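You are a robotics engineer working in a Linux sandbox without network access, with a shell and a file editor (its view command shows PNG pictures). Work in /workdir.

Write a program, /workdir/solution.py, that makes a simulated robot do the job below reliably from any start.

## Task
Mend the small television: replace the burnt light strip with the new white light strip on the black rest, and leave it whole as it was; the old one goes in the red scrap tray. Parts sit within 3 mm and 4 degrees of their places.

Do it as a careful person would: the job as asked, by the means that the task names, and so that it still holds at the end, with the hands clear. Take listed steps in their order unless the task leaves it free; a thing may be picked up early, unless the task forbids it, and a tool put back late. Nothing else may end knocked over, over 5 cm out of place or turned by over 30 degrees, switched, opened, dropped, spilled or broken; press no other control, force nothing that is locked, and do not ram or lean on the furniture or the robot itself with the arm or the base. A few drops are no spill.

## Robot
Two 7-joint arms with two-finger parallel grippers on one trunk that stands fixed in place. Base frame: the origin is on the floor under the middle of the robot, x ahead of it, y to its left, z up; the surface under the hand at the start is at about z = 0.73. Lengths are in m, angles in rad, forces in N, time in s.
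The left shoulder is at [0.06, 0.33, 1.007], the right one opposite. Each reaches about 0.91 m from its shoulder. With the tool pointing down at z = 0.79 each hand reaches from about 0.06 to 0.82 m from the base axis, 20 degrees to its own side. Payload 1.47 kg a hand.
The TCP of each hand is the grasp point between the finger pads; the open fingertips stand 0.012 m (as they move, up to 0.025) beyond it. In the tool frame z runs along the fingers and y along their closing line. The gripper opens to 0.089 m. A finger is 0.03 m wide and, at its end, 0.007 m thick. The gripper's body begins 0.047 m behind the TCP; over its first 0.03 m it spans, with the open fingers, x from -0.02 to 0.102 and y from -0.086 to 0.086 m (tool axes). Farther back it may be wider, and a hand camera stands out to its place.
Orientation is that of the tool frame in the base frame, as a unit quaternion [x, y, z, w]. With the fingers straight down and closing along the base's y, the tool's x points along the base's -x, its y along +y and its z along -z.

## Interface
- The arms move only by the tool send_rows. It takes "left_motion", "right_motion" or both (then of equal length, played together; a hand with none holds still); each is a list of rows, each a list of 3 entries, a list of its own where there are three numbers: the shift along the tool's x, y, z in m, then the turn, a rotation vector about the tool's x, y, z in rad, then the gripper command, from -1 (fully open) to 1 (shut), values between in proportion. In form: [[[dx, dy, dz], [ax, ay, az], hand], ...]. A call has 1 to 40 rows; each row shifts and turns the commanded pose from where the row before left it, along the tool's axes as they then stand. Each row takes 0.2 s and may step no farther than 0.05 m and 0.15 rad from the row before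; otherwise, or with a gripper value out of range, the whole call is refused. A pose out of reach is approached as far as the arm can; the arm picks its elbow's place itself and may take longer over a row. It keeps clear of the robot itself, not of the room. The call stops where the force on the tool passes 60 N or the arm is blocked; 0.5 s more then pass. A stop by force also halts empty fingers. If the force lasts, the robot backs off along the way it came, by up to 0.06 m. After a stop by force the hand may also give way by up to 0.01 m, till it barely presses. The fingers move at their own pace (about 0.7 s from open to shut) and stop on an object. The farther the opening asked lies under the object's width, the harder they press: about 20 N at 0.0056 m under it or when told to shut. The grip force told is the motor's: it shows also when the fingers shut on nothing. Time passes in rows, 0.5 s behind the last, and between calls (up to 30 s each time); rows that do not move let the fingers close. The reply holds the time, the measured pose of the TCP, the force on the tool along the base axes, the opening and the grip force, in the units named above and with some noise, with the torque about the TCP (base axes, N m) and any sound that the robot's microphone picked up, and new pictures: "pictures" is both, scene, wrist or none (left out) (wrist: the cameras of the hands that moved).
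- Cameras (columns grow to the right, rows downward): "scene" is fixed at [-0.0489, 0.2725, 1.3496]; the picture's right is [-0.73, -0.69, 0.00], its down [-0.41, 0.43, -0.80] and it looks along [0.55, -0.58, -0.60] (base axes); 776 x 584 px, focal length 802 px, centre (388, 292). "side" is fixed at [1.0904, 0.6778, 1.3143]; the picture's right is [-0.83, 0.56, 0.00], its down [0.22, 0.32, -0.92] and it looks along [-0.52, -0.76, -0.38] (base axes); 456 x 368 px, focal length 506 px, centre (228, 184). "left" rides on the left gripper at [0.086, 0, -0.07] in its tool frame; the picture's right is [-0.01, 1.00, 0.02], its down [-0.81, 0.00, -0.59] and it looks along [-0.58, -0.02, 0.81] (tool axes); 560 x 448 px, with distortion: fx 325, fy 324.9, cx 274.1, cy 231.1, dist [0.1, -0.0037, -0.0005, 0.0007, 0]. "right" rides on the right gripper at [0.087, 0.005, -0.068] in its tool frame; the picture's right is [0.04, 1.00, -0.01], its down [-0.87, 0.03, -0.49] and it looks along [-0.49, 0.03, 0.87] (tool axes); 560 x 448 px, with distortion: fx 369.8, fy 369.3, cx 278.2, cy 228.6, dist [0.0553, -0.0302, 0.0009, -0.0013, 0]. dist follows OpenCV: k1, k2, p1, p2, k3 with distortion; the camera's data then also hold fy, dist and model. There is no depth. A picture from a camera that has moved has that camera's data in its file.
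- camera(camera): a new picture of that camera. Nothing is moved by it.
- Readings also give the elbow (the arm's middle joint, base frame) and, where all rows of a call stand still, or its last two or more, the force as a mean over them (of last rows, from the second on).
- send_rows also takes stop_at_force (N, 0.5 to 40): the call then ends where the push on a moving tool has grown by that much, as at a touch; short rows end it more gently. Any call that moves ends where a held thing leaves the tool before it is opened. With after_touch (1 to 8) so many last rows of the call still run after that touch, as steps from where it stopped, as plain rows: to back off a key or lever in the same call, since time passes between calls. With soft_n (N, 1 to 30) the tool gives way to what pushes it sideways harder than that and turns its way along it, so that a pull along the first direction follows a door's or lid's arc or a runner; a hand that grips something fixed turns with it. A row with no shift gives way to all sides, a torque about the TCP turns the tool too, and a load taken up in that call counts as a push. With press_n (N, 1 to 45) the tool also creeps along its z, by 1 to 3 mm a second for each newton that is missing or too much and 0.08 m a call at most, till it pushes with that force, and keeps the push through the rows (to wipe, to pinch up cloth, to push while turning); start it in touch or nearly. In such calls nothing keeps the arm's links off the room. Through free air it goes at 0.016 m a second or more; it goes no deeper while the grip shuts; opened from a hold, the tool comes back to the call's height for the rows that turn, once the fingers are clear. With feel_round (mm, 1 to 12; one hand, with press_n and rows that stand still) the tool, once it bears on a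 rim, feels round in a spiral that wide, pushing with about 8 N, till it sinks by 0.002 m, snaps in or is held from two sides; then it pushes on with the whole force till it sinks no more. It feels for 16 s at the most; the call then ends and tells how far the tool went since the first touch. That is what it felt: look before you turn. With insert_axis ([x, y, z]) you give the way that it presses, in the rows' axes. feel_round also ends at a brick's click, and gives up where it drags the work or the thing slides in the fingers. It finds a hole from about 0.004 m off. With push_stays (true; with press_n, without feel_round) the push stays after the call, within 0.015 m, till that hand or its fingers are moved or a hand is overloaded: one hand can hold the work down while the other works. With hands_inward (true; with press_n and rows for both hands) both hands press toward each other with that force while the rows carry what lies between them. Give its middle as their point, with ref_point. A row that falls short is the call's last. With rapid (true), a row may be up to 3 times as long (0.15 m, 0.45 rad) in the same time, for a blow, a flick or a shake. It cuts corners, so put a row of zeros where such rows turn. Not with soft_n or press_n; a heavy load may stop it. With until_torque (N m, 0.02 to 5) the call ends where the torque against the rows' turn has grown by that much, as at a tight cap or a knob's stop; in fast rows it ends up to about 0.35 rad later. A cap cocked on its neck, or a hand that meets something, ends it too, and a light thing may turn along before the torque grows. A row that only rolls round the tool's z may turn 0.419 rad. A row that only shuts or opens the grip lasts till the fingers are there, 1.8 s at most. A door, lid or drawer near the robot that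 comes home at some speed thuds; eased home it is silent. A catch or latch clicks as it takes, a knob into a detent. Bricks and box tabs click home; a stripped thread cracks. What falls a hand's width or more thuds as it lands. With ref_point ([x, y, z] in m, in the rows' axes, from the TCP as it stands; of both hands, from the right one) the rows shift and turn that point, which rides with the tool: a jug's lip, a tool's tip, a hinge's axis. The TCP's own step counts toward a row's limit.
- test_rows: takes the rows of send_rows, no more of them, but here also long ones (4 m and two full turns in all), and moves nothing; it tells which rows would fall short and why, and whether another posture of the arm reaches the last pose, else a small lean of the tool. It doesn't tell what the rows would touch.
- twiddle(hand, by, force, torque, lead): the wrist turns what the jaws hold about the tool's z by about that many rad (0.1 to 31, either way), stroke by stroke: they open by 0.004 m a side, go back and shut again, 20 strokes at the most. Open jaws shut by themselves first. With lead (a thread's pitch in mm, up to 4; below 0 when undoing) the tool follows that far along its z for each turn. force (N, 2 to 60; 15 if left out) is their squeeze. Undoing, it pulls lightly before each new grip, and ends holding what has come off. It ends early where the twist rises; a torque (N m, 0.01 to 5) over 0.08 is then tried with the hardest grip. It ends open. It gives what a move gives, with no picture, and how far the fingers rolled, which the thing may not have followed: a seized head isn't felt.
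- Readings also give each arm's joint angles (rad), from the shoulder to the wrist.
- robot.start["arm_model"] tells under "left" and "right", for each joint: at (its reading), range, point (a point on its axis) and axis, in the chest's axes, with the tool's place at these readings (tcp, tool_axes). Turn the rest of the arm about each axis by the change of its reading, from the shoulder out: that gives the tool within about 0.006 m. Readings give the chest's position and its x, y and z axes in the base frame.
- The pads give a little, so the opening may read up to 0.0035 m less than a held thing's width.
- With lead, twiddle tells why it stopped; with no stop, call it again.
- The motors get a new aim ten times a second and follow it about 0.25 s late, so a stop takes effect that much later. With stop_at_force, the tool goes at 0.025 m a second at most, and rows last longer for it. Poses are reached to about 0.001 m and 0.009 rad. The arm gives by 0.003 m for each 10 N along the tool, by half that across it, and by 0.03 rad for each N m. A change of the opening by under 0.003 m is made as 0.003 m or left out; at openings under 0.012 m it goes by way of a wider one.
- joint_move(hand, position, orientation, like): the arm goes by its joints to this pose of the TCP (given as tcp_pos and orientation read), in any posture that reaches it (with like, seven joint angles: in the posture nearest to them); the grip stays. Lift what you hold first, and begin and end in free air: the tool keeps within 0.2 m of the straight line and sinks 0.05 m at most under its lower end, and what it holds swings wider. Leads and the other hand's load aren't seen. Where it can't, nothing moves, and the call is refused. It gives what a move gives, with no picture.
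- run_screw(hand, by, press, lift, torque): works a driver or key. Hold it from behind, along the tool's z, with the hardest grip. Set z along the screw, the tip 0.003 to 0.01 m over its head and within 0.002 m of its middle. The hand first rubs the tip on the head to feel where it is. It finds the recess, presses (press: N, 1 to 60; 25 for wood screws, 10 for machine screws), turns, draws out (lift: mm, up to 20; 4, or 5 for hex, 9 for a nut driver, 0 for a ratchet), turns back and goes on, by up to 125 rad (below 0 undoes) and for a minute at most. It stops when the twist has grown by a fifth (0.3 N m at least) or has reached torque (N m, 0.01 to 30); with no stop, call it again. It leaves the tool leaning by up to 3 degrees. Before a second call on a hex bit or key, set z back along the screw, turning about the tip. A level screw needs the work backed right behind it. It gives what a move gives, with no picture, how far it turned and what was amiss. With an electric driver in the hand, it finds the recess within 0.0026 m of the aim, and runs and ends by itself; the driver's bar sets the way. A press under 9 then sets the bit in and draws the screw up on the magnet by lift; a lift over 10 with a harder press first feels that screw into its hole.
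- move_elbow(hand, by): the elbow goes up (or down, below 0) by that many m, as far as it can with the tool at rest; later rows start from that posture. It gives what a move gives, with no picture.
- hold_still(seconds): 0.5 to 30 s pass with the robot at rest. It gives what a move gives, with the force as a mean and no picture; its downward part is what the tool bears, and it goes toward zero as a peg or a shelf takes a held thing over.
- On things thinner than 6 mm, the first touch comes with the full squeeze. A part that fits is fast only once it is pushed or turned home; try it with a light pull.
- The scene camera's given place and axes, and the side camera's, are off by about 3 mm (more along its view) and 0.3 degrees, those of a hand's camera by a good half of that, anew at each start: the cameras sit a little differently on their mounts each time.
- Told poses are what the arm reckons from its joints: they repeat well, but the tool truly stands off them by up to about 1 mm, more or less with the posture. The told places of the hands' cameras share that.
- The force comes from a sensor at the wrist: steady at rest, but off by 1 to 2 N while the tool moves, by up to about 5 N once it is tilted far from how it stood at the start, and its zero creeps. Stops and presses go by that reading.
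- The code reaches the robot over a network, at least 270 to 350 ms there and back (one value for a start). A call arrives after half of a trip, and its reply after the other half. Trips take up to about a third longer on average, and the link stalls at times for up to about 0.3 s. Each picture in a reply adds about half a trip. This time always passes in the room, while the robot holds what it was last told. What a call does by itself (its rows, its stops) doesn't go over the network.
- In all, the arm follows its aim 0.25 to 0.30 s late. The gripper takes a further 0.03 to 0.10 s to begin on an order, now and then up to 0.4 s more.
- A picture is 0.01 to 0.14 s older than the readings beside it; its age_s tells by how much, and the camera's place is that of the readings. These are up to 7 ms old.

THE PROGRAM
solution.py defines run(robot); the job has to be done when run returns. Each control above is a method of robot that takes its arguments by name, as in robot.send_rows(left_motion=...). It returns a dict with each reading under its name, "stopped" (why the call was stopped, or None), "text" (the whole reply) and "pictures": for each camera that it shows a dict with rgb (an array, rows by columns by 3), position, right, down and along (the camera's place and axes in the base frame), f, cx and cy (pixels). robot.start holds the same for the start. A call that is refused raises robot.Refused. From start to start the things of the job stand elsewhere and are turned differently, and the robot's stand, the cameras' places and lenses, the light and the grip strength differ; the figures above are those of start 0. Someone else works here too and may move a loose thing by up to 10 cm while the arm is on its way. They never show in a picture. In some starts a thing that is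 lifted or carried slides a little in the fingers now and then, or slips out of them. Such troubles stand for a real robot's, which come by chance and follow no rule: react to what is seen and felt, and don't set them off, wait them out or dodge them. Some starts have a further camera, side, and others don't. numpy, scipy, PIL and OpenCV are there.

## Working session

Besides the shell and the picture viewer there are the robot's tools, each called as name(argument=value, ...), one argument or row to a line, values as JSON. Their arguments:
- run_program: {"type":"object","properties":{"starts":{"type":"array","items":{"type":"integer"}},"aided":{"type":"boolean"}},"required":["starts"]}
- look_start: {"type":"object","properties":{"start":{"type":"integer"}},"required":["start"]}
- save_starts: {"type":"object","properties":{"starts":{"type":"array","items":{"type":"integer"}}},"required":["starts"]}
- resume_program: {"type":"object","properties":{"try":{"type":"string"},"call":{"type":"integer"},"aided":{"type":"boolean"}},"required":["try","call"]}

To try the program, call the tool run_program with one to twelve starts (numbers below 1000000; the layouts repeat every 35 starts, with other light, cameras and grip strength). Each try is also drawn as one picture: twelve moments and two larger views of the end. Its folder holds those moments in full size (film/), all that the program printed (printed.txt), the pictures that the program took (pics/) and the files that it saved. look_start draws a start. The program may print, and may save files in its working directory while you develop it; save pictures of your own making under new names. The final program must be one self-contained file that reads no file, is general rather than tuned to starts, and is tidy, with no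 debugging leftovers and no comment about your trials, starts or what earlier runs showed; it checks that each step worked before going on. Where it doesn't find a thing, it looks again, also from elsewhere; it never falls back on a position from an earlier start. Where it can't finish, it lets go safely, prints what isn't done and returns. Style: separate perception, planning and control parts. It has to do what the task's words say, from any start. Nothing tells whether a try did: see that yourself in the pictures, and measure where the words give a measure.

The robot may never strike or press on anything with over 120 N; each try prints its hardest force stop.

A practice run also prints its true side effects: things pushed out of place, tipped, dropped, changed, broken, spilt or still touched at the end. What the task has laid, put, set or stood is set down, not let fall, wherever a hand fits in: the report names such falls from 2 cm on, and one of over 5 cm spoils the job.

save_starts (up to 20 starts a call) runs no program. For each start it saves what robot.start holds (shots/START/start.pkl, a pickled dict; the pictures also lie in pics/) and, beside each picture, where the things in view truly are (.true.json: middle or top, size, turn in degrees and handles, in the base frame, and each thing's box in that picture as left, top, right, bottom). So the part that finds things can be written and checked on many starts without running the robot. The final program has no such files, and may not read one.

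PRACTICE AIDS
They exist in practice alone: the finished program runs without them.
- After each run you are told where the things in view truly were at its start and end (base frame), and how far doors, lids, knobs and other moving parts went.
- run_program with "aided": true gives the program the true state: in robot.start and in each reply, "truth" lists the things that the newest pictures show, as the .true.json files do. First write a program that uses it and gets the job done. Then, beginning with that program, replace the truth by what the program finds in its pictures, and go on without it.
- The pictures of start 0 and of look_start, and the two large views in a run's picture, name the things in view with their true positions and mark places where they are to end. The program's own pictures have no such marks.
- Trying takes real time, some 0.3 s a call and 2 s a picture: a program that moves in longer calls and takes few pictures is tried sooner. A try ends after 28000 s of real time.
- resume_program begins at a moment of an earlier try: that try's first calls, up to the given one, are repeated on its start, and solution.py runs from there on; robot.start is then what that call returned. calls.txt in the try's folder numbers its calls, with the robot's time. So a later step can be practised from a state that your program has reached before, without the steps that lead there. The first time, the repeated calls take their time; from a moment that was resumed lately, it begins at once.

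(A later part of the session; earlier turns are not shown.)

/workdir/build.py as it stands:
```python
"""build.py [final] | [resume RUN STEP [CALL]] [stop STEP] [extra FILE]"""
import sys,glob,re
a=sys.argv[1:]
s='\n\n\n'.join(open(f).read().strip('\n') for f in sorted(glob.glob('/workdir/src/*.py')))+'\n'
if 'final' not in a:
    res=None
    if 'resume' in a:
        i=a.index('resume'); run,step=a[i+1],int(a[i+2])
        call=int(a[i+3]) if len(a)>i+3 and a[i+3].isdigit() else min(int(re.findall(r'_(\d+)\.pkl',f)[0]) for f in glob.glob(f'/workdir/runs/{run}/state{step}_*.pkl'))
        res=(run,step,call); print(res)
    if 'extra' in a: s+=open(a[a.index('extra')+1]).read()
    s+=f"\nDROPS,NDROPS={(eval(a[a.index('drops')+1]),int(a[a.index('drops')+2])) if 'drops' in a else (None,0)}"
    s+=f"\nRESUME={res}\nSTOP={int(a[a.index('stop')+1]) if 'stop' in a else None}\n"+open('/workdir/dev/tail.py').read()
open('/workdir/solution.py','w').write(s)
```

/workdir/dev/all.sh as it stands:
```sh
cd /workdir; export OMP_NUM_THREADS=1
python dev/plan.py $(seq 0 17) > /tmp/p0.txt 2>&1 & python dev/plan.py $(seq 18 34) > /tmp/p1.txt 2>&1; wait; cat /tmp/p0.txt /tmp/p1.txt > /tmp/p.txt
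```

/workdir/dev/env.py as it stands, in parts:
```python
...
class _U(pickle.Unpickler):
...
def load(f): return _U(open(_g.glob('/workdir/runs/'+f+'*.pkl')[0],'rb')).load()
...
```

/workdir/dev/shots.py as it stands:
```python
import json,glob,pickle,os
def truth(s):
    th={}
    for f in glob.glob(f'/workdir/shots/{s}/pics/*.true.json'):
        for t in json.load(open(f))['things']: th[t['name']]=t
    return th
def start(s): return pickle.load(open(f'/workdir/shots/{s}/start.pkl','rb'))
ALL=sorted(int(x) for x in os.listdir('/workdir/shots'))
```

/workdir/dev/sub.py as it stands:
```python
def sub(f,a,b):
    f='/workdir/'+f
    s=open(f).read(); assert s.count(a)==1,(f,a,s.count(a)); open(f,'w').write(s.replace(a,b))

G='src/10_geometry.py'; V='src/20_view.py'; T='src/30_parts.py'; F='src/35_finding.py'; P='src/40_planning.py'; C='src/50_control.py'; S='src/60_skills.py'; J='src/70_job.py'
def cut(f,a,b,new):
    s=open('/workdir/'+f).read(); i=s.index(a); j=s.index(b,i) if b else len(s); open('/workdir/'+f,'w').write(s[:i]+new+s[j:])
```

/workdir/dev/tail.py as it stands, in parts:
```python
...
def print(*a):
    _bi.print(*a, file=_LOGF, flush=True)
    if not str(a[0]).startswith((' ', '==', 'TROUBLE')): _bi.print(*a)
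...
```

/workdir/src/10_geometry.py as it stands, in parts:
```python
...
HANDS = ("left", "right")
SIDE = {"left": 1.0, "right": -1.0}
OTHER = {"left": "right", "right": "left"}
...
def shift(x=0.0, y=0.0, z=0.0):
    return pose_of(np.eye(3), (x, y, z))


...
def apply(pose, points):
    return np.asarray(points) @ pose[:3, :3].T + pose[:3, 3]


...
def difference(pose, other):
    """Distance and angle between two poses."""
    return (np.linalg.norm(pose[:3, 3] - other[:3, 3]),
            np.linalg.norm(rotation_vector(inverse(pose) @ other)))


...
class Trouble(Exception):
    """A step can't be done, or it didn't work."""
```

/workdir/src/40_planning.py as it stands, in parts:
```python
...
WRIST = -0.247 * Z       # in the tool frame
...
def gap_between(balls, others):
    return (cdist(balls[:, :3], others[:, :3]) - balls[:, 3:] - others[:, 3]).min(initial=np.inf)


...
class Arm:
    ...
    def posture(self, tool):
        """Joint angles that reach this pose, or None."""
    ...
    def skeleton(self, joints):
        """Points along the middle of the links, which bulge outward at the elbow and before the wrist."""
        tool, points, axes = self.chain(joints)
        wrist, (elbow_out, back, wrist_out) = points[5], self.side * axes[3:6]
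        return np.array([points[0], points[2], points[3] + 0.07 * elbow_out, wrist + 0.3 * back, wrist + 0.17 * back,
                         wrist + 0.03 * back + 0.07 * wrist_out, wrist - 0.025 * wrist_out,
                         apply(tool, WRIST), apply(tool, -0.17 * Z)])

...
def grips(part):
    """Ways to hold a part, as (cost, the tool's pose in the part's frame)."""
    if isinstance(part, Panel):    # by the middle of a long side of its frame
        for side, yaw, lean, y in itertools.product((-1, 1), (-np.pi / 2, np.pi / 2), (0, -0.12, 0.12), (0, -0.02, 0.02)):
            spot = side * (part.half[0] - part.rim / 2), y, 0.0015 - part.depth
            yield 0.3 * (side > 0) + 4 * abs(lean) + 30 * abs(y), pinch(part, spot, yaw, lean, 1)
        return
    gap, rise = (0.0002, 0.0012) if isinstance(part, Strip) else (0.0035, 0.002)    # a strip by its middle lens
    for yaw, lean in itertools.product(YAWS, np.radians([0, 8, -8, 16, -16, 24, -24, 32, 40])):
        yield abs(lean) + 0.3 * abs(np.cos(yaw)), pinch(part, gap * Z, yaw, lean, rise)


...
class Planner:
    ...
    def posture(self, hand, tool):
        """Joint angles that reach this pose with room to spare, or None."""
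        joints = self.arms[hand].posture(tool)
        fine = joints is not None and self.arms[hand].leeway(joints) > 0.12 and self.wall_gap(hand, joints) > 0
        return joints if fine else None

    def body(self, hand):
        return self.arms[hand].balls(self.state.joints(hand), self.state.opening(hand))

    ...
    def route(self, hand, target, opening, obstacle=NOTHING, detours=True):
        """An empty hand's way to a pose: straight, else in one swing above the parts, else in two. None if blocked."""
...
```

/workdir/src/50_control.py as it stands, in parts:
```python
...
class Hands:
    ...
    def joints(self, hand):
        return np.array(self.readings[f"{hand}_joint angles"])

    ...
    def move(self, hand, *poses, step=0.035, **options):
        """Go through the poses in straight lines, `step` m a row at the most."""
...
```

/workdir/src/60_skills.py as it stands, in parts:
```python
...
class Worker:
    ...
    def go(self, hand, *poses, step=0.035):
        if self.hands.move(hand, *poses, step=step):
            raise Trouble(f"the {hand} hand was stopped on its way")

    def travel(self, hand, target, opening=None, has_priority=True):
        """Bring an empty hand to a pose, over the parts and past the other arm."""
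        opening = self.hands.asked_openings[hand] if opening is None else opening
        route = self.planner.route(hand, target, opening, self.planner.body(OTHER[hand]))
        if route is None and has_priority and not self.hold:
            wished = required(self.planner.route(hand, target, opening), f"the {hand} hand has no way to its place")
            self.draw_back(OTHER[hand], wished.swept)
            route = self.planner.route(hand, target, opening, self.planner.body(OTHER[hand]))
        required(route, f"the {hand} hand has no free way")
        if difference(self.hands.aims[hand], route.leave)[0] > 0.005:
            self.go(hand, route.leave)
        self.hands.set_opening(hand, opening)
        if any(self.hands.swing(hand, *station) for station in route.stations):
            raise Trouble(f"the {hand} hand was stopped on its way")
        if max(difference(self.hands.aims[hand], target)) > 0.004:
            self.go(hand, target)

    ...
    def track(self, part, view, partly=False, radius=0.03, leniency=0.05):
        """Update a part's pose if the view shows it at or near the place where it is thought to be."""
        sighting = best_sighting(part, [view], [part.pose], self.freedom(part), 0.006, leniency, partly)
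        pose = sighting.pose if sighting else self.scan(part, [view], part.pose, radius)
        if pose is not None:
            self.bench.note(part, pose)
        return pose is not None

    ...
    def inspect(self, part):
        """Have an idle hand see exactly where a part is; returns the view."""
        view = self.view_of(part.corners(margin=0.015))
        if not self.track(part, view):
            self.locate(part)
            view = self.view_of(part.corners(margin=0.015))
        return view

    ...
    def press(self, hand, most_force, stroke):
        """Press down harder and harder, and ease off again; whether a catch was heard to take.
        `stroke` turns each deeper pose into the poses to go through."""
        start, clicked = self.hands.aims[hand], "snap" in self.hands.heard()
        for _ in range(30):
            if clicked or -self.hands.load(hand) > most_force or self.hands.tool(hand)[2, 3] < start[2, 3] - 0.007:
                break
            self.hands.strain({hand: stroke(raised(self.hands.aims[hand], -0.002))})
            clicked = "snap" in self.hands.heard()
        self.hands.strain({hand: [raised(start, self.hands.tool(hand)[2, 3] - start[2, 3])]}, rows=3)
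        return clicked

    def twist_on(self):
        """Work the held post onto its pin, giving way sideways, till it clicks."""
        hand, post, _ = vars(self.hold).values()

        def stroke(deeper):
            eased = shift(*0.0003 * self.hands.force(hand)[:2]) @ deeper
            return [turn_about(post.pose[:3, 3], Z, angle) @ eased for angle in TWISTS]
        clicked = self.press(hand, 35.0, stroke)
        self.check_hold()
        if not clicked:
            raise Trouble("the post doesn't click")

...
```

```bash
cd /workdir && cat > /tmp/a.py <<'E'
exec(open('/workdir/dev/env.py').read())
R=load('048_start75/state8_125')
pl=R.planner
for h in HANDS:
    print(h,R.hands.joints(h)); print(pl.arms[h].skeleton(R.hands.joints(h)))
print(gap_between(pl.body('left'),pl.body('right')))
d=load('048_start75/v120'); print(d.keys())
E
python /tmp/a.py; cat dev/tail.py
```

```text
left [ 1.304  0.393 -0.014  2.039 -1.199  0.569  1.904]
[[ 0.06    0.3299  1.0071]
 [ 0.0896  0.2217  1.2778]
 [ 0.1704  0.1944  1.2581]
 [ 0.1269  0.092   1.2759]
 [ 0.1508  0.0107  1.1773]
 [ 0.2145 -0.1174  1.1137]
 [ 0.1686 -0.081   1.0331]
 [ 0.137  -0.1546  1.0323]
 [ 0.1829 -0.1735  0.9734]]
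right [ 0.093 -0.614 -0.002  2.309 -0.003  1.443 -1.567]
[[ 0.0602 -0.3301  1.0071]
 [-0.1079 -0.3458  1.2466]
 [-0.0587 -0.4117  1.2767]
 [-0.0136 -0.3374  1.3484]
 [ 0.1149 -0.3255  1.3323]
 [ 0.2596 -0.3825  1.3151]
 [ 0.2806 -0.2851  1.3112]
 [ 0.3585 -0.303   1.3117]
 [ 0.3588 -0.3031  1.2347]]
0.04985066387292024
dict_keys(['view', 'truth', 'parts'])


# ----------------------------------------------------------------- development only
import pickle as _pk, time as _time, traceback as _tb
np.set_printoptions(suppress=True, precision=4, linewidth=200)
import builtins as _bi
_LOGF = open('log.txt', 'w')
def print(*a):
    _bi.print(*a, file=_LOGF, flush=True)
    if not str(a[0]).startswith((' ', '==', 'TROUBLE')): _bi.print(*a)
class _Log:
    def __init__(s, robot, n=0):
        s._r = robot; s.start = robot.start; s.Refused = robot.Refused; s.n = n; s.truth = []; s.t = 0
    def __getattr__(s, name):
        f = getattr(s._r, name)
        def call(**kw):
            try: rep = f(**kw)
            except s.Refused as e:
                print('   REFUSED', name, e); raise
            s.n += 1
            if rep.get('truth') and name == 'camera': s.truth = rep['truth']
            if name != 'camera':
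                h = kw.get('hand') or ('left' if 'left_motion' in kw else 'right'); s.t = rep['time_s']
                extra = [l[:150] for l in rep['text'].split('\n') if not l.startswith(('left_', 'right_', 'chest', 'time_s')) and 'joints allow' not in l]
                extra = [('touch' if 'changed by as much' in l else l) for l in extra]
                print('  %d %s %s%s t%.0f p%s F%s w%.4f q3=%.2f q7=%.2f %s' % (s.n, name[:5], h[0], len(kw.get(h + '_motion', [])) or '', rep['time_s'], rep[h + '_tcp_pos'],
                      rep.get(h + '_mean force', rep[h + '_ft_force']), rep[h + '_gripper_width'], rep[h + '_joint angles'][2], rep[h + '_joint angles'][6], extra or ''), *([rep[h + '_ft_torque']] if _STEP == 2 else []))
                if 'left_motion' in kw and 'right_motion' in kw: print('          r p%s F%s w%.4f' % (rep['right_tcp_pos'], rep.get('right_mean force', rep['right_ft_force']), rep['right_gripper_width']))
            return rep
        return call
class _P(_pk.Pickler):
    def persistent_id(s, o):
        if isinstance(o, _Log): return 'robot'
        if isinstance(o, type) and globals().get(o.__name__) is o and o.__module__ == __name__: return o.__name__
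class _U(_pk.Unpickler):
    def persistent_load(s, k): return _L if k == 'robot' else globals()[k]
View.__getstate__ = lambda s: {**s.__dict__, 'rgb': s.rgb.astype(np.uint8), '_channels': {}}
def _setstate(s, d): s.__dict__.update(d); s.rgb = s.rgb.astype(np.float32)
View.__setstate__ = _setstate
def _dump(o, name):
    with open(name, 'wb') as f: _P(f).dump(o)
_look = Worker.look
def _look2(s, camera):
    v = _look(s, camera); v.n = _L.n; print('  %d look %s' % (_L.n, camera))
    b = s.bench
    _dump(dict(view=v, truth=_L.truth, parts=b.placed_parts() if b else []), 'v%03d.pkl' % _L.n); return v
Worker.look = _look2
_TRUE = {'screen': 'silver-framed screen', 'diffuser': 'white diffuser panel', 'case': 'small television case', 'burnt strip': 'burnt light strip',
         'new strip': 'white light strip', 'post': 'blue support post', 'scrap tray': 'red scrap tray'}
_best = best_sighting
def best_sighting(part, views, guesses, freedom, slack=0.005, leniency=0.0, partly=False):
    s = _best(part, views, guesses, freedom, slack, leniency, partly); ok = s is not None
    if ok and leniency == 1.0: return s
    if not ok and guesses: s = max((fit(part, views, g, freedom, slack) for g in guesses), key=lambda s: s.support * s.share)
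    if s:
        mid = apply(s.pose, (0, 0, (part.top + part.bottom) / 2)); err = ''
        ts = [t for t in _L.truth if t['name'] == _TRUE[part.name]]
        if ts:
            t = min(ts, key=lambda t: np.linalg.norm(mid - t['centre']))
            err = 'ERR %s %.1f' % (((mid - t['centre']) * 1000).round(1), (np.degrees(yaw_of(s.pose)) - t['yaw']) % 180 - 90)
        print('     %s %s %s %s size %.4f n%d %.2f moved %s %s' % ('saw' if ok else 'MISSED', part.name, s.pose[:3, 3], np.degrees([yaw_of(s.pose), s.pose[2, 0], s.pose[2, 1]]).round(1),
              s.growth * part.scale, s.support, s.share, ((s.pose[:3, 3] - guesses[0][:3, 3]) * 1000).round(1), err))
    return s if ok else None
_lower = Worker.lower
def _lower2(s, goal):
    name = s.hold.part.name; r = _lower(s, goal); print('     short %s %.1f' % (name, 1000 * r)); return r
Worker.lower = _lower2
if DROPS:
    _move_held = Worker.move_held
    _rng = None; _plan = None; _cnt = {}
    def _move_held2(s, *poses, step=0.025):
        global _rng, _plan
        if _rng is None:
            _rng = np.random.default_rng(int(abs(s.bench.table) * 1e7))
            _plan = [DROPS[i] for i in _rng.permutation(len(DROPS))[:NDROPS]]; print('DROPS', _plan)
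        hand, part, grip = vars(s.hold).values()
        if len(poses) > 2 and _STEP in _plan:
            _plan.remove(_STEP)
            k = int(_rng.integers(2, len(poses) + 1)); print('DROP', part.name, k, len(poses))
            s.make_way(OTHER[hand], s.planner.carry_room(hand, part, grip, list(poses)))
            s.bench.take_from_set(part)
            s.hands.move(hand, *(p @ grip for p in poses[:k]), step=step)
            if isinstance(part, Post):
                tip = raised(poses[k - 1], 0.018) @ grip; tip = turn_about(poses[k - 1][:3, 3] + 0.025 * Z, tip[:3, 1], 0.85 - np.arcsin(tip[2, 0])) @ tip
                if s.planner.posture(hand, tip) is not None and s.planner.has_room(tip, 0.03, 0.002, [part]) and gap_between(s.planner.bodies_at(hand, [tip], 0.03), s.planner.body(OTHER[hand])) > 0.01:
                    s.hands.move(hand, raised(poses[k - 1], 0.018) @ grip, tip); poses = [tip @ inverse(grip)] * (k + 1); print('DROP tilted')
            s.hands.asked_openings[hand] = open_width(part)
            s.hands.move(hand, *[poses[min(k, len(poses) - 1)] @ grip] * 3, step=step)
            s.hands.readings[hand + '_gripper_width'] = 0.0
            s.check_hold()
        _move_held(s, *poses, step=step)
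    Worker.move_held = _move_held2
_run, _steps, _Repair = run, Repair.steps, Repair
def run(robot):
    global _L
    _L = _Log(robot, RESUME[2] if RESUME else 0)
    def steps(s):
        def wrap(i, name, step):
            def go():
                global _STEP; _STEP = i
                print('== step %d %s: call %d t%.0f cpu %.0f' % (i, name, _L.n, _L.t, _time.process_time()))
                if i: _dump(s, 'state%d_%d.pkl' % (i, _L.n))
                if i == STOP: raise SystemExit
                try: step()
                except Trouble as e:
                    print('TROUBLE', name, '->', e); raise
            return name, go
        return [wrap(i, *x) for i, x in enumerate(_steps(s))][RESUME[1] if RESUME else 0:]
    Repair.steps = steps
    if RESUME:
        old = _U(open('/workdir/runs/%s/state%d_%d.pkl' % RESUME, 'rb')).load()
        Repair.__init__ = lambda s, robot: s.__dict__.update(old.__dict__)
    try: _run(_L)
    except SystemExit: pass
    print('END call %d t%.0f cpu %.0f' % (_L.n, _L.t, _time.process_time()))
```

```bash
cd /workdir && cat > /tmp/a.py <<'E'
exec(open('/workdir/dev/env.py').read())
import re,os
rows=[]
for d in sorted(_g.glob('/workdir/runs/04[3-8]_*')):
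    if not os.path.exists(d+'/log.txt'): continue
    step=0
    for l in open(d+'/log.txt'):
        m=re.match(r'== step (\d+)',l)
        if m: step=int(m[1])
        m=re.match(r'\s+(\d+) look (left|right)',l)
        if not m: continue
        f='%s/v%03d.pkl'%(d,int(m[1]))
        if not os.path.exists(f): continue
        v=_U(open(f,'rb')).load()['view']; h=m[2]
        w=apply(v.tool,WRIST)
        rows.append((np.linalg.norm(w[:2]-(0.06,-0.33*SIDE[h])),w[0],SIDE[h]*w[1],w[2],os.path.basename(d),m[1],h,step))
print(len(rows))
for r in sorted(rows)[:25]: print(np.round(r[:4],3),r[4:])
print()
for r in sorted(rows,key=lambda r:r[1])[:25]: print(np.round(r[:4],3),r[4:])
E
python /tmp/a.py
```

```text
1051
[ 0.156  0.21  -0.289  1.061] ('048_start76', '146', 'left', 7)
[ 0.163  0.219 -0.291  1.109] ('048_start76', '144', 'left', 7)
[ 0.192  0.137 -0.154  1.001] ('048_start75', '120', 'left', 7)
[ 0.195  0.13  -0.148  1.051] ('048_start75', '118', 'left', 7)
[ 0.262  0.318 -0.281  1.024] ('048_start76', '136', 'left', 7)
[ 0.267  0.322 -0.281  1.06 ] ('048_start76', '141', 'left', 7)
[ 0.29   0.308 -0.179  1.101] ('046_start66', '126', 'left', 7)
[ 0.291  0.339 -0.249  1.034] ('048_start75', '109', 'left', 7)
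[ 0.291  0.34  -0.249  1.065] ('048_start75', '114', 'left', 7)
[ 0.328  0.315 -0.125  1.074] ('046_start66', '128', 'left', 7)
[ 0.336  0.309 -0.104  1.094] ('046_start55', '56', 'right', 3)
[ 0.338  0.383 -0.23   1.075] ('046_start57', '122', 'left', 7)
[ 0.34   0.385 -0.23   1.044] ('046_start57', '117', 'left', 7)
[ 0.365  0.34  -0.096  1.068] ('048_start89', '125', 'left', 7)
[0.366 0.211 0.003 1.265] ('048_start78', '4', 'right', 0)
[ 0.373  0.353 -0.1    1.019] ('048_start89', '127', 'left', 7)
[ 0.373  0.295 -0.04   1.188] ('046_start57', '186', 'left', 11)
[ 0.383  0.276 -0.013  1.088] ('046_start68', '129', 'left', 8)
[ 0.389  0.364 -0.087  1.096] ('048_start81', '67', 'right', 4)
[ 0.4    0.326 -0.031  1.085] ('046_start66', '130', 'left', 8)
[0.407 0.283 0.01  1.319] ('046_start58', '185', 'left', 11)
[0.407 0.283 0.01  1.319] ('046_start58', '194', 'left', 11)
[0.407 0.283 0.01  1.319] ('046_start58', '189', 'left', 11)
[0.407 0.283 0.01  1.319] ('046_start58', '187', 'left', 11)
[0.407 0.284 0.01  1.32 ] ('046_start58', '174', 'left', 11)

[ 0.195  0.13  -0.148  1.051] ('048_start75', '118', 'left', 7)
[ 0.192  0.137 -0.154  1.001] ('048_start75', '120', 'left', 7)
[0.45  0.188 0.101 1.163] ('048_start89', '266', 'right', 12)
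[0.45  0.188 0.101 1.164] ('048_start89', '282', 'right', 12)
[0.45  0.188 0.101 1.164] ('048_start89', '275', 'right', 12)
[0.45  0.188 0.101 1.164] ('048_start89', '277', 'right', 12)
[0.45  0.188 0.101 1.164] ('048_start89', '273', 'right', 12)
[0.72  0.195 0.377 1.323] ('046_start68', '252', 'left', 12)
[ 0.156  0.21  -0.289  1.061] ('048_start76', '146', 'left', 7)
[0.366 0.211 0.003 1.265] ('048_start78', '4', 'right', 0)
[ 0.163  0.219 -0.291  1.109] ('048_start76', '144', 'left', 7)
[0.538 0.264 0.167 1.056] ('046_start55', '127', 'right', 7)
[0.542 0.266 0.171 1.108] ('046_start55', '108', 'right', 7)
[0.648 0.27  0.283 1.145] ('048_start86', '107', 'right', 7)
[ 0.383  0.276 -0.013  1.088] ('046_start68', '129', 'left', 8)
[0.407 0.283 0.01  1.319] ('046_start58', '185', 'left', 11)
[0.407 0.283 0.01  1.319] ('046_start58', '194', 'left', 11)
[0.407 0.283 0.01  1.319] ('046_start58', '189', 'left', 11)
[0.407 0.283 0.01  1.319] ('046_start58', '187', 'left', 11)
[0.6   0.284 0.226 1.104] ('048_start90', '122', 'right', 7)
[0.407 0.284 0.01  1.32 ] ('046_start58', '174', 'left', 11)
[0.605 0.291 0.229 1.155] ('048_start90', '120', 'right', 7)
[0.607 0.293 0.231 1.155] ('048_start90', '105', 'right', 7)
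[ 0.373  0.295 -0.04   1.188] ('046_start57', '186', 'left', 11)
[0.416 0.303 0.008 1.111] ('046_start60', '69', 'left', 4)
```

```bash
cd /workdir && cat > /tmp/e.py <<'E'
exec(open('/workdir/dev/sub.py').read())
sub(P,'''        """Joint angles that reach this pose with room to spare, or None."""
        joints = self.arms[hand].posture(tool)
''','''        """Joint angles that reach this pose with room to spare, also from the trunk and the other shoulder; or None."""
        wrist = apply(tool, WRIST)[:2]
        if np.linalg.norm(wrist) < 0.2 or np.linalg.norm(wrist - self.arms[OTHER[hand]].shoulder[:2]) < 0.25:
            return None
        joints = self.arms[hand].posture(tool)
''')
sub(S,'''        if difference(self.hands.aims[hand], route.leave)[0] > 0.005:
            self.go(hand, route.leave)
''','''        if difference(self.hands.aims[hand], route.leave)[0] > 0.005 and self.hands.move(hand, route.leave):
            self.hands.move(hand, shift(0.06) @ route.leave)    # away from the robot's own body
            raise Trouble(f"the {hand} hand couldn't rise straight up")
''')
sub(P,"else (0.0035, 0.002)","else (0.0045, 0.002)")
sub(S,"< start[2, 3] - 0.007:","< start[2, 3] - 0.01:")
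sub(S,"self.press(hand, 35.0, stroke)","self.press(hand, 30.0, stroke)")
sub(S,'''        if not self.track(part, view):
            self.planner.vain_eyes.append(view.eye)
            raise Trouble(f"the {part.name} doesn't show where it should be")''','''        if not self.track(part, view) and not self.track(part, view, leniency=0.2):
            self.planner.vain_eyes.append(view.eye)
            raise Trouble(f"the {part.name} doesn't show where it should be")''')
E
python /tmp/e.py; cat src/30_parts.py | sed -n 1,246p
```

```text
# --- What the parts look like. Sizes are nominal; one measured factor scales them all. ---

def rectangle(half, uphill_inward, spacing, middle=(0, 0, 0)):
    """The four sides of a level rectangle, each with its outward direction."""
    for across, along in ((X, Y), (Y, X)):
        for outward in (across, -across):
            mid, reach = middle + outward * np.append(half, 0), along * np.append(half, 0)
            yield line(mid - reach, mid + reach, -outward if uphill_inward else outward, spacing), outward


def wall_angle(edges, wall_normal, depth, eye):
    """Under what angle an eye sees the wall below each edge point; negative where it is hidden."""
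    sight = eye - edges.points
    return depth * (sight @ wall_normal) / np.sum(sight ** 2, 1)


def typical(views, points, weights, quantile=0.5):
    """A channel's typical value over those points that the views show; NaN if they show none."""
    values = []
    for view in views:
        pixels = view.project(points)
        values.extend(sample(view.channel(weights), pixels)[view.shows(pixels)])
    return np.quantile(values, quantile) if values else np.nan


class Part:
    """A part's long axis is its y; `pose` is where it was last known to be."""
    channel = BRIGHTNESS
    search_cell = 0.0025
    least_support, least_share = 40, 0.7
    edge_tolerance = 0.0003

    def __init__(self, name, scale, half, heights):
        self.name, self.scale, self.pose = name, scale, None
        self.half = scale * np.array(half)
        self.bottom, self.top = scale * np.array(heights)

    def edges(self, eye=None):
        """The edges to be seen from `eye`, which is given in the part's frame."""
        raise NotImplementedError

    def search_channel(self):
        return self.channel

    def plausible(self, views, pose):
        """Whether the colours at this pose are the part's."""
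        return True

    def box(self):
        return (-self.half[0], self.half[0]), (-self.half[1], self.half[1]), (self.bottom, self.top)

    def blocks(self):
        """The boxes that a hand has to stay out of."""
        return [self.box()]

    def covers(self, points, margin=0.0):
        """Whether points lie within the part's outline, as seen from above."""
        return bool(np.all(np.abs(apply(inverse(self.pose), points)[..., :2]) < self.half + margin))

    def corners(self, pose=None, margin=0.0):
        xs, ys, zs = self.box()
        return apply(self.pose if pose is None else pose, box_corners(*grown((xs, ys), margin), zs))


class Hollow(Part):
    """A floor with a rim round it; the origin is in the middle, level with the rim's top."""

    def __init__(self, name, scale, half, height, rim, depth):
        super().__init__(name, scale, half, (-height, 0.0))
        self.rim, self.depth = scale * rim, scale * depth

    def blocks(self):
        (xs, ys, zs), (x, y) = self.box(), self.half - self.rim
        return [(xs, ys, (zs[0], -self.depth)), ((xs[0], -x), ys, zs), ((x, xs[1]), ys, zs),
                (xs, (ys[0], -y), zs), (xs, (y, ys[1]), zs)]


class Panel(Hollow):
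    """A sheet in a bright frame; when it is home, its top lies `seat_height` above the case's rim."""
    least_share = 0.75

    def __init__(self, name, scale, half, height, rim, depth, side_height, seat_height, dark):
        super().__init__(name, scale, half, height, rim, depth)
        self.side_height, self.seat_height, self.dark = scale * side_height, scale * seat_height, dark
        self.grip_width = self.rim

    def edges(self, eye=None):
        found = NO_EDGES
        for half, sign, depth in ((self.half, 1, self.side_height), (self.half - self.rim, -1, self.depth)):
            for side, outward in rectangle(half, sign > 0, 0.005):
                if eye is not None:    # a wall seen as a sliver would blur the edge above it
                    angle = wall_angle(side, sign * outward, depth, eye)
                    side = side[(angle < 0.001) | (angle > 0.012)]
                found += side
        return found

    def plausible(self, views, pose):
        ring = sum((side for side, _ in rectangle(self.half - self.rim / 2, True, 0.02)), NO_EDGES).points
        rim = typical(views, apply(pose, ring), BRIGHTNESS)
        sheet = typical(views, apply(pose, np.vstack([0.3 * ring, 0.6 * ring])), BRIGHTNESS, 0.3)    # lamps mirror in glass
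        return np.isnan(rim - sheet) or (rim - sheet > 0.35) == self.dark


def screen_part(scale):
    return Panel("screen", scale, (0.0837, 0.1327), height=0.029, rim=0.0137, depth=0.009,
                 side_height=0.029, seat_height=0.023, dark=True)


def diffuser_part(scale):
    return Panel("diffuser", scale, (0.080, 0.129), height=0.017, rim=0.009, depth=0.010,
                 side_height=0.012, seat_height=0.012, dark=False)


class Strip(Part):
    """A light strip; the origin is in the middle of the board's upper face."""
    search_cell = 0.0015
    least_support = 22
    PADS = (-0.066, -0.022, 0.022, 0.066)
    LENSES = (-0.09, 0.0, 0.09)

    def __init__(self, scale, burnt):
        super().__init__("burnt strip" if burnt else "new strip", scale, (0.009, 0.110), (-0.002, 0.0077))
        self.burnt, self.grip_width = burnt, scale * 0.015
        self.outline_shows = not burnt    # the white board's does, until it is taken to where other things are white

    def search_channel(self):
        return self.channel if self.burnt or self.outline_shows else BLUENESS

    def blocks(self):
        (xs, ys, _), lens = self.box(), np.array([-0.5, 0.5]) * self.grip_width
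        return [(xs, ys, (self.bottom, 0.0))] + [(lens, lens + y * self.scale, (0.0, self.top)) for y in self.LENSES]

    def pads(self):
        size, spots = self.scale * np.array([0.00355, 0.00448]), self.scale * np.array(self.PADS)
        return sum((side for y in spots for side, _ in rectangle(size, False, 0.0025, y * Y)), NO_EDGES)

    def edges(self, eye=None):
        found, lenses = self.pads(), self.scale * np.array(self.LENSES)
        if not self.burnt:
            found = sum((circle(y * Y + self.top * Z, 0.00195 * self.scale) for y in lenses), found)
        elif eye is None:    # the soot round the lenses is good enough for a search
            found = sum((circle(y * Y, 0.0085 * self.scale) for y in lenses), found)
        if self.outline_shows:
            outline = sum((side for side, _ in rectangle(self.half, True, 0.004)), NO_EDGES)
            found += outline[np.abs(outline.points[:, 1:2] - lenses).min(1) > 0.012]
        return found

    def shade(self, views, pose, channel, xs=(-0.0065, 0.0065), ys=PADS, z=0.0):
        """A channel's value at these spots; by default that of the bare board."""
        return typical(views, apply(pose, self.scale * box_corners(xs, ys, (z,))), channel)

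    def plausible(self, views, pose):
        shade = functools.partial(self.shade, views, pose)
        pads_are_copper = shade(REDNESS, (0,)) > shade(REDNESS) + 0.05
        if not self.burnt:
            return pads_are_copper
        spots = [shade(BRIGHTNESS, (-0.0025, 0.0025), (y,), 0.003 * (y in self.LENSES)) for y in self.PADS + self.LENSES]
        darker = shade(BRIGHTNESS, (0,), (-0.055, -0.034, 0.034, 0.055)) - np.array(spots)
        return not pads_are_copper and shade(BLUENESS) < -0.2 and np.sum(darker > 0.15) >= 3 + 2 * np.sum(darker <= 0.15)


class Post(Part):
    """A support post, a cylinder with a pointed top; the origin is in the middle of its foot."""
    channel = BLUENESS
    least_support = 16

    def __init__(self, scale):
        super().__init__("post", scale, (0.007, 0.007), (0.0, 0.0184))
        self.grip_width, self.middle = scale * 0.014, scale * 0.007 * Z
        rings = ((0.007, 0.0), (0.007, 0.013), (0.001, 0.0184))
        self.skin = scale * np.vstack([circle(height * Z, radius, 36).points for radius, height in rings])

    def edges(self, eye=None):
        middle = self.skin.mean(0)
        sight, *across = np.linalg.svd([middle - eye])[2]
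        rays = self.skin - eye
        flat = 1000 * (rays @ np.transpose(across)) / (rays @ sight)[:, None]
        corners = self.skin[cv2.convexHull(flat.astype(np.float32), returnPoints=False).ravel()]
        following = np.roll(corners, 1, 0)
        points = (corners + following) / 2
        return Edges(points, unit(following - corners), unit(middle - points))


class Case(Hollow):
    """The open case, with a seat for a strip on either side (-1, 1) and a pin at either end of each."""
    search_cell = 0.002
    least_support, least_share = 20, 0.65
    edge_tolerance = 0.0011    # the strips have play on their pins

    def __init__(self, scale):
        super().__init__("case", scale, (0.080, 0.129), height=0.038, rim=0.004, depth=0.026)
        self.strip = Strip(scale, burnt=False)    # the sound one
        self.filled_seats = (-1, 1)
        self.pin_height = scale * 0.007    # above a seated strip

    def seat(self, side):
        return shift(side * 0.038 * self.scale, 0, -self.strip.bottom - self.depth)

    def pin(self, side, end):
        """Where a post's foot is when the post is home."""
        return self.seat(side) @ shift(y=end * 0.045 * self.scale)

    def lane(self, end):
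        """Where a loose post can stand between the strips."""
        return shift(0, end * 0.08 * self.scale, -self.depth)

    def holds_strip_at(self, pose):
        """Whether a strip at this pose would lie along one of those that the case holds."""
        across = apply(inverse(self.pose) @ pose, (0.05 * Y, -0.05 * Y))[:, 0]
        return self.covers(pose[:3, 3]) and any(np.allclose(across, self.seat(side)[0, 3], atol=0.01)
                                                for side in self.filled_seats)

    def edges(self, eye=None):
        found = sum((self.strip.pads().moved(self.seat(side)) for side in self.filled_seats), NO_EDGES)
        for (inner, outward), (outer, _) in zip(rectangle(self.half - self.rim, True, 0.008), rectangle(self.half, True, 0.008)):
            lining_shows = eye is None or wall_angle(inner, -outward, 1.0, eye)[0] > 0
            found += inner.moved(shift(z=-0.0022 * self.scale)) if lining_shows else outer
        return found

    def plausible(self, views, pose):
        return not self.filled_seats or any(self.strip.plausible(views, pose @ self.seat(side))
                                            for side in self.filled_seats)


class Tray(Hollow):
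    channel = REDNESS
    least_support, least_share = 25, 0.6
    edge_tolerance = 0.0013    # its rim is round

    def __init__(self, scale):
        super().__init__("scrap tray", scale, (0.035, 0.130), height=0.022, rim=0.003, depth=0.018)

    def edges(self, eye=None):
        found = NO_EDGES
        for side, outward in rectangle(self.half, True, 0.006):
            if eye is not None:
                wall_shows = wall_angle(side, outward, 1.0, eye)[0] > 0
                side = side.moved(shift(z=self.bottom + 0.0015 if wall_shows else -0.0015))
            found += side
        return found

    def plausible(self, views, pose):
        floor = box_corners((-0.02, 0.02), np.linspace(-0.1, 0.1, 6), (-self.depth / 2,))
        return all(typical(views, apply(pose, floor), channel) > 0.15 for channel in (REDNESS, CRIMSON))
```

```bash
cd /workdir && cat src/35_finding.py; grep -n -E "TROUBLE|snap|short post" runs/048_start76/log.txt runs/048_start89/log.txt | cut -c1-200
```

```text
# --- Finding a part: a coarse search over a plane, then a fit of its edges in the pictures. ---

# What a fit may change: shifts along and turns about the part's axes, and its size.
LEVEL_AT_HEIGHT = np.array([1, 1, 0, 0, 0, 8, 0])
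LEVEL = np.array([1, 1, 1, 0, 0, 8, 0])
ANY_PLACE = np.array([1, 1, 1, 0, 0, 0, 0])
ANY_POSE = np.array([1, 1, 1, 8, 8, 8, 0])
ANY_SIZE = np.array([0, 0, 0, 0, 0, 0, 8])


@dataclass
class Sighting:
    pose: np.ndarray
    growth: float    # size relative to the model
    support: int     # edge points that the pictures confirm
    share: float     # ... as a share of those in view, along or across the part, whichever is less
    whole: bool      # whether edges both along and across the part were in view


def fit(part, views, guess, freedom, slack=0.005):
    """Refine a pose that is at most about `slack` off."""
    pose, total = guess, np.zeros(7)
    for fraction in (1, 0.7, 0.45, 0.25, 0.1, 0):
        matches, reaches = [], []
        for view in views:
            pixels_per_metre = view.focal[0] / np.linalg.norm(view.eye - pose[:3, 3])
            reaches.append(np.clip(round(fraction * slack * pixels_per_metre), 3, 30))
            edges = part.edges(apply(np.linalg.inv(pose), view.eye))
            matches.append(match_edges(view, edges, pose, part.channel, reaches[-1]))
        if sum(len(m.pixels) for m in matches) < 10:
            return Sighting(guess, 1.0, 0, 0.0, False)
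        step, errors = robust_solve(lambda values: pixel_errors(matches, pose @ nudge(values)),
                                    freedom * slack / 2, -total, max(reaches) / 2.5)
        pose, total = pose @ nudge(step), total + step
    confirmed = sum((m.edges for m in matches), NO_EDGES)[np.abs(errors) < max(1.2, part.edge_tolerance * pixels_per_metre)]
    found, expected = (np.bincount(np.abs(edges.tangents[:, 1]) > 0.5, minlength=2)
                       for edges in (confirmed, sum((m.expected for m in matches), NO_EDGES)))
    growth, in_view = np.linalg.norm(pose[:3, 0]), expected >= 5
    return Sighting(pose_of(pose[:3, :3] / growth, pose[:3, 3]), growth, found.sum(),
                    np.min(found[in_view] / expected[in_view], initial=1.0), in_view.all())


def slope_field(part, views, grid, plane):
    """Directions in which the part's channel rises on a plane, as complex numbers of at most unit size."""
    field, count = 0j, 0.0
    for view in views:
        pixels = grid.pixels(view, plane)
        image = cv2.GaussianBlur(sample(view.channel(part.search_channel()), pixels), (0, 0), 0.9)
        seen = cv2.erode(view.shows(pixels).astype(np.uint8), np.ones((5, 5)))
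        along_x, along_y = np.gradient(image)
        slope = along_x + 1j * along_y
        field, count = field + seen * slope / (np.abs(slope) + 0.04), count + seen
    return (field / np.sqrt(np.maximum(count, 1))).astype(np.complex64)


def search(part, views, plane, radius, yaw_range=np.pi / 2, count=3):
    """The likeliest poses, with scores, within `radius` of a plane's origin and `yaw_range` of its axes."""
    grid = TopView((0, 0), radius + np.linalg.norm(part.half) + 0.005, part.search_cell)
    size = (fft.next_fast_len(len(grid.xs)),) * 2
    spectrum = fft.fft2(slope_field(part, views, grid, plane), size)
    near = np.hypot(grid.xs[:, None], grid.ys) <= radius
    edges, peaks = part.edges(), []
    for yaw in np.arange(-yaw_range, yaw_range, np.radians(1.5)):
        turned, pattern = edges.moved(turn(Z, yaw)), np.zeros(size, np.complex64)
        cells = np.rint(turned.points[:, :2] / grid.cell).astype(int)
        np.add.at(pattern, tuple(cells.T), turned.uphill[:, 0] + 1j * turned.uphill[:, 1])
        scores = fft.ifft2(spectrum * np.conj(fft.fft2(pattern))).real[:len(near), :len(near)] * near
        i, j = np.unravel_index(scores.argmax(), scores.shape)
        peaks.append((scores[i, j] / len(cells), plane @ level((grid.xs[i], grid.ys[j], 0), yaw)))
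    distinct = []
    for score, pose in sorted(peaks, key=lambda peak: -peak[0]):
        gaps = [difference(pose, other) for _, other in distinct]
        if len(distinct) < count and all(distance > 0.008 or angle > 0.1 for distance, angle in gaps):
            distinct.append((score, pose))
    return distinct


def best_sighting(part, views, guesses, freedom, slack=0.005, leniency=0.0, partly=False):
    """The best supported fit that looks like the part, or None. With `partly`, its ends may be out of view."""
    def merit(sighting):
        return sighting.support * sighting.share * (sighting.whole or partly)

    sightings = [fit(part, views, guess, freedom, slack) for guess in guesses]
    if sightings and max(sightings, key=merit).share < 0.95:    # a fit may have caught on a neighbouring edge
        guess = guesses[np.argmax([merit(sighting) for sighting in sightings])]
        sightings += [fit(part, views, guess @ shift(*0.7 * slack * way), freedom, 0.55 * slack) for way in (0 * X, X, -X, Y, -Y)]
    return max((s for s in sightings if merit(s) and s.share >= part.least_share - leniency and s.support >= part.least_support
                and part.plausible(views, s.pose)), key=merit, default=None)


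def hunt(part, views, guesses, freedom, leniency=0.0):
    """The best sighting from rough guesses: each fit is begun again from its result, and from nearer and farther."""
    for slack, allowance in ((0.008, 1.0), (0.008, 1.0), (0.006, leniency)):
        sighting = best_sighting(part, views, guesses, freedom, slack, allowance)
        if sighting is None:
            break
        sight = freedom[2] * unit(sighting.pose[:3, 3] - views[0].eye)
        guesses = [shift(*farther * sight) @ sighting.pose for farther in (0, 0.012, -0.012)]
    return sighting


def spot_screen(view, plane, radius):
    """The screen as it would be if it lay in `plane`, whatever its size; None if the view doesn't show it."""
    peaks = []
    for scale in (0.88, 0.92, 0.96, 1.0, 1.04, 1.08, 1.12):
        part = screen_part(scale)
        part.search_cell = 0.005
        peaks += [(score, pose, part) for score, pose in search(part, [view], plane, radius, count=1)]
    _, guess, part = max(peaks, key=lambda peak: peak[0])
    sighting = best_sighting(part, [view], [guess], LEVEL_AT_HEIGHT + ANY_SIZE, 0.008, leniency=0.15)
    if sighting:
        sighting.growth *= part.scale
    return sighting


def triangulate(views, points):
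    """Where two views' lines of sight through a point each meet, and how many times as far off as the first point that is."""
    first, second = (point - view.eye for point, view in zip(points, views))
    stretch = np.linalg.lstsq(np.column_stack([first, -second]), views[1].eye - views[0].eye, rcond=None)[0][0]
    return views[0].eye + stretch * first, stretch


def measure_screen(views, near):
    """The screen's pose and size, from where the lines of sight of two views to its middle meet."""
    sightings = [spot_screen(view, near, 0.15) for view in views]
    if not all(sightings):
        return None
    middle, stretch = triangulate(views, [s.pose[:3, 3] for s in sightings])
    scale = sightings[0].growth * stretch
    sighting = best_sighting(screen_part(scale), views, [pose_of(sightings[0].pose[:3, :3], middle)], LEVEL + ANY_SIZE)
    if sighting:
        sighting.growth *= scale
    return sighting


def blue_spots(view, case, height):
    """Where, at this height, the blue things inside the case would stand."""
    floor = apply(case.pose, box_corners(*grown(case.box()[:2], -0.006), (-case.depth, -0.008)))
    inside = np.zeros_like(view.open_area)
    cv2.fillConvexPoly(inside, cv2.convexHull(np.rint(view.project(floor)).astype(np.int32)), 1)
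    inside = (inside & view.open_area) > 0
    if not inside.any():
        return []
    blueness = cv2.blur(view.channel(BLUENESS), (3, 3))
    blue = inside & (blueness > np.median(blueness[inside]) + 0.2)
    _, _, stats, middles = cv2.connectedComponentsWithStats(blue.astype(np.uint8))
    return [view.on_plane(middle, height) for middle, stat in zip(middles[1:], stats[1:]) if stat[-1] > 80]


def measure_post(post, views, spots):
    """The pose of a post that may have toppled, from where each of two views shows its middle. It leans toward its own x."""
    middle, _ = triangulate(views, spots)
    attitudes = [(yaw_of(post.pose), 0.0), *itertools.product(YAWS, np.radians([30, 50, 70, 90]))]
    poses = [level(middle, yaw) @ turn(Y, tilt) @ shift(*-post.middle) for yaw, tilt in attitudes]
    return max(poses, key=lambda pose: 0.1 * (tilt_of(pose) < 0.1) + sum(
        fit(post, [view], pose, ANY_PLACE, 0.003).share for view in views))


class Bench:
    """What is known of the work place: the table's height, the bare parts of its mat, and the parts."""

    def __init__(self, screen_pose, scale):
        self.screen, self.diffuser, self.case = screen_part(scale), diffuser_part(scale), Case(scale)
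        self.old_strip, self.new_strip, self.tray = Strip(scale, True), Strip(scale, False), Tray(scale)
        self.posts = {(side, end): Post(scale) for side in (-1, 1) for end in (-1, 1)}
        self.screen.pose = screen_pose
        self.case.pose = raised(screen_pose, -self.screen.seat_height)
        self.in_set = [self.case, self.screen]    # the parts that move when the case moves
        self.table = self.case.pose[2, 3] + self.case.bottom
        self.grid = TopView(screen_pose[:2, 3], 0.7, 0.005)
        self.bare_mat = self.bare = None

    def placed_parts(self):
        parts = (self.screen, self.diffuser, self.case, self.case.strip, self.old_strip, self.new_strip, self.tray,
                 *self.posts.values())
        return [part for part in parts if part.pose is not None]

    def note(self, part, pose):
        """Record where a part was seen. The case, or a panel on it, also tells where the rest of the set is."""
        if part in self.in_set and isinstance(part, Hollow):
            change = self.on_table(part, pose) @ inverse(self.on_table(part, part.pose))
            change = raised(change, pose[2, 3] - part.pose[2, 3] if part is self.case else 0.0)
            for other in self.in_set:
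                other.pose = change @ other.pose
        part.pose = pose

    def put_in_set(self, part, place):
        part.pose = self.case.pose @ place
        if part not in self.in_set:
            self.in_set.append(part)

    def take_from_set(self, part):
        if part in self.in_set:
            self.in_set.remove(part)

    def on_table(self, part, pose):
        return level((*pose[:2, 3], self.table - part.bottom), yaw_of(pose))

    def fallen(self, part, pose):
        """Where a part that has left the fingers at this pose is likely to lie."""
        if part in self.in_set:
            return part.pose
        floors = [self.table]
        for other in (self.case, self.screen, self.diffuser, self.tray):
            if other is not part and other.pose is not None and other.covers(pose[:3, 3]):
                floors.append(other.pose[2, 3] - (0.0 if isinstance(part, Panel) else other.depth))
        return level((*pose[:2, 3], min(pose[2, 3], max(floors) - part.bottom)), yaw_of(pose))

    def guesses(self, part, views, near, radius):
        """Rough poses of what looks like the part, within a radius and at the heights where it may lie."""
        if isinstance(part, Post):
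            floor = self.case.pose[2, 3] - self.case.depth
            others = [post.pose[:2, 3] for post in self.posts.values() if post is not part]
            spots = [spot for spot in blue_spots(views[0], self.case, floor + part.middle[2]) if cdist([spot[:2]], others).min() > 0.01]
            return [level(spot - part.middle, yaw_of(near)) for spot in spots if np.linalg.norm(spot - near[:3, 3]) < radius]
        peaks = [peak for plane in self.planes(part, near, radius) for peak in search(part, views, plane, radius)]
        return [pose for _, pose in sorted(peaks, key=lambda peak: -peak[0])
                if not (part is self.new_strip and self.case.holds_strip_at(pose))][:12]

    def planes(self, part, near, radius):
        """A loose part may lie on the table, on other parts or propped up on them; a wide search takes coarser steps."""
        heights, tilts = [near[2, 3]], [0 * X]
        if isinstance(part, (Panel, Strip)):
            levels = self.table - part.bottom + np.arange(0.003, 0.06, 0.013 if radius < 0.15 else 0.026)
            heights += [height for height in levels if abs(height - near[2, 3]) > 0.006]
            if 0.05 < radius < 0.15:
                tilts += [0.18 * X, -0.18 * X] + [0.25 * Y, -0.25 * Y] * isinstance(part, Panel)
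        return [level((*near[:2, 3], height), yaw_of(near)) @ turn(tilt) for height in heights for tilt in tilts]

    def map_mat(self, views):
        """Mark where the views show the blue mat that lies round the set, and the bare wood just beside it."""
        places = np.stack(np.meshgrid(self.grid.xs, self.grid.ys, [0.0], indexing="ij"), -1)[:, :, 0]
        from_set = (np.abs(apply(inverse(self.case.pose), places)[..., :2]) - self.case.half).max(-1)
        labels = cv2.connectedComponents(self.same_colour(views, (from_set > 0.02) & (from_set < 0.2), blue=True))[1]
        self.bare_mat = np.isin(labels, labels[(from_set < 0.15) & (labels > 0)])
        from_mat = self.grid.inset(~self.bare_mat)
        wood = self.same_colour(views, (from_mat > 0.04) & (from_mat < 0.11), blue=False) & (from_mat < 0.07)
        self.bare = cv2.morphologyEx(wood | self.bare_mat, cv2.MORPH_CLOSE, np.ones((3, 3)))

    def same_colour(self, views, region, blue):
        """The cells that some view shows in the usual bluish, or else reddish, colour of a region."""
        alike = np.zeros(region.shape, np.uint8)
        for view in views:
            pixels = self.grid.pixels(view, shift(z=self.table))
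            colours = np.log(sample(cv2.blur(view.rgb, (3, 3)), pixels) + 6)
            hue, lightness, seen = colours[..., :0:-1] - colours[..., :1], colours.mean(-1), view.shows(pixels)
            samples = seen & region & (hue[..., 0] > 0.15 if blue else hue[..., 0] < -0.25)
            if samples.sum() > 200:
                usual = np.median(hue[samples], 0)
                seen &= lightness > np.median(lightness[samples]) - 0.55
                alike |= seen & (np.linalg.norm(hue - usual, axis=-1) < 0.05 + (0.3 if blue else 0.2) * abs(usual[0]))
        return cv2.morphologyEx(cv2.morphologyEx(alike, cv2.MORPH_CLOSE, np.ones((2, 2))), cv2.MORPH_OPEN, np.ones((5, 5)))
runs/048_start76/log.txt:72:TROUBLE take off the screen -> the screen isn't between the fingers
runs/048_start76/log.txt:146:     short post 0.1
runs/048_start76/log.txt:167:     short post 0.1
runs/048_start76/log.txt:247:     short post 5.7
runs/048_start76/log.txt:251:  179 send_ l21 t404 p[0.4455, 0.0911, 0.7637] F[0.79, -0.7, 4.27] w0.0144 q3=-0.02 q7=2.15 ['heard: snap']
runs/048_start76/log.txt:266:     short post 6.4
runs/048_start76/log.txt:270:     short post 6.7
runs/048_start76/log.txt:274:     short post 6.4
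runs/048_start76/log.txt:278:     short post 6.6
runs/048_start76/log.txt:282:     short post 6.5
runs/048_start76/log.txt:286:     short post 7.3
runs/048_start76/log.txt:290:     short post 6.2
runs/048_start76/log.txt:304:     short post -1.5
runs/048_start76/log.txt:309:TROUBLE press on the second post -> the post doesn't click
runs/048_start76/log.txt:327:     short post 7.3
runs/048_start76/log.txt:331:     short post 7.2
runs/048_start76/log.txt:335:     short post 7.4
runs/048_start76/log.txt:339:     short post 7.2
runs/048_start76/log.txt:343:     short post 7.3
runs/048_start76/log.txt:347:     short post 7.7
runs/048_start76/log.txt:351:     short post 8.4
runs/048_start76/log.txt:355:     short post 7.2
runs/048_start76/log.txt:359:     short post 8.3
runs/048_start76/log.txt:363:     short post 7.4
runs/048_start76/log.txt:366:     short post 7.2
runs/048_start76/log.txt:373:  273 send_ r21 t618 p[0.446, -0.0013, 0.761] F[-0.03, 0.2, 9.56] w0.0140 q3=0.08 q7=-0.08 ['heard: snap']
runs/048_start76/log.txt:455:  337 send_ l5 t737 p[0.4858, 0.0462, 0.8008] F[-3.77, 2.54, 13.49] w0.0000 q3=0.00 q7=-0.95 ['heard: snap']
runs/048_start89/log.txt:124:     short post 0.4
runs/048_start89/log.txt:143:     short post 0.2
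runs/048_start89/log.txt:225:     short post 5.5
runs/048_start89/log.txt:230:  161 send_ l21 t350 p[0.6355, 0.1623, 0.7798] F[0.22, 0.3, 6.52] w0.0143 q3=-0.02 q7=2.15 ['heard: snap']
runs/048_start89/log.txt:245:     short post 5.0
runs/048_start89/log.txt:270:     short post -0.6
runs/048_start89/log.txt:275:TROUBLE press on the second post -> the post doesn't click
runs/048_start89/log.txt:292:     short post 5.1
runs/048_start89/log.txt:296:  215 send_ l21 t529 p[0.6593, 0.0749, 0.7799] F[-0.06, -0.13, 4.45] w0.0140 q3=-0.01 q7=1.50 ['heard: snap']
runs/048_start89/log.txt:359:TROUBLE put back the screen -> the screen doesn't show where it should be
runs/048_start89/log.txt:413:  304 send_ l5 t691 p[0.6895, 0.1318, 0.8174] F[-7.5, 2.55, 40.5] w0.0000 q3=0.07 q7=2.22 ['heard: snap']
```

```bash
cd /workdir && nproc && python build.py && (sh dev/all.sh; cp /tmp/p.txt /tmp/pA.txt; SIDE=-1 sh dev/all.sh; cp /tmp/p.txt /tmp/pB.txt) > /dev/null 2>&1 &
sleep 60; cat /tmp/p0.txt /tmp/p1.txt
```

```text
2
0 1 n216 t369 cpu17 unreach2 [R 90/0] [R 90/0] park(-0.05 0.28 74) [R -90/0] [R -90/0] [R -90/0] [R -90/0] [R -90/0] [R -90/0] [R -90/0] W0.34/57/0.50 [R -90/0] W0.47/38/0.42 [R -90/0] [R -90/0]
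1 1 n209 t359 cpu15 unreach2 [R 90/0] [R 90/0] park(-0.00 0.32 0) [R 90/0] [R 90/0] [R 90/0] [R -90/0] [R -90/0] [R -90/0] [R -90/0] W0.47/41/0.42 [R -90/0] W0.55/14/0.67 [R -90/0] [R -90/0]
2 1 n214 t362 cpu20 unreach2 [R -180/0] [L 90/0] park(-0.08 0.32 89) [L 90/0] [L 90/0] [L 90/0] [R -112/8] [L 90/0] [L 90/0] [L 90/0] W0.39/50/0.33 [L 90/0] W0.45/17/0.50 [L 90/0] [L 90/0]
18 1 n210 t348 cpu18 unreach2 [L -90/0] [L 90/0] park(-0.02 0.29 74) [L 90/0] [L -90/0] [L -90/0] [R -90/0] [L -90/0] [L -90/0] [L -90/0] W0.40/38/0.42 [L 90/0] W0.57/6/0.50 [L 90/0] [L 90/0]
19 1 n210 t364 cpu22 [L 180/0] [L -90/0] park(-0.03 0.29 -74) [L -90/0] [L 90/0] [L -90/0] [L -90/-8] [L -90/0] [L -90/0] [L -90/0] W0.39/52/0.50 [L -90/0] W0.47/43/0.58 [L -90/0] [L -90/0]
20 1 n206 t341 cpu17 [R 90/0] [R 90/0] park(0.00 0.30 0) [R 90/0] [R 90/0] [R 90/0] [R 90/0] [R -90/0] [R -90/0] [R -90/0] W0.47/40/0.42 [R -90/0] W0.44/40/0.42 [R -90/0] [R -90/0]
```

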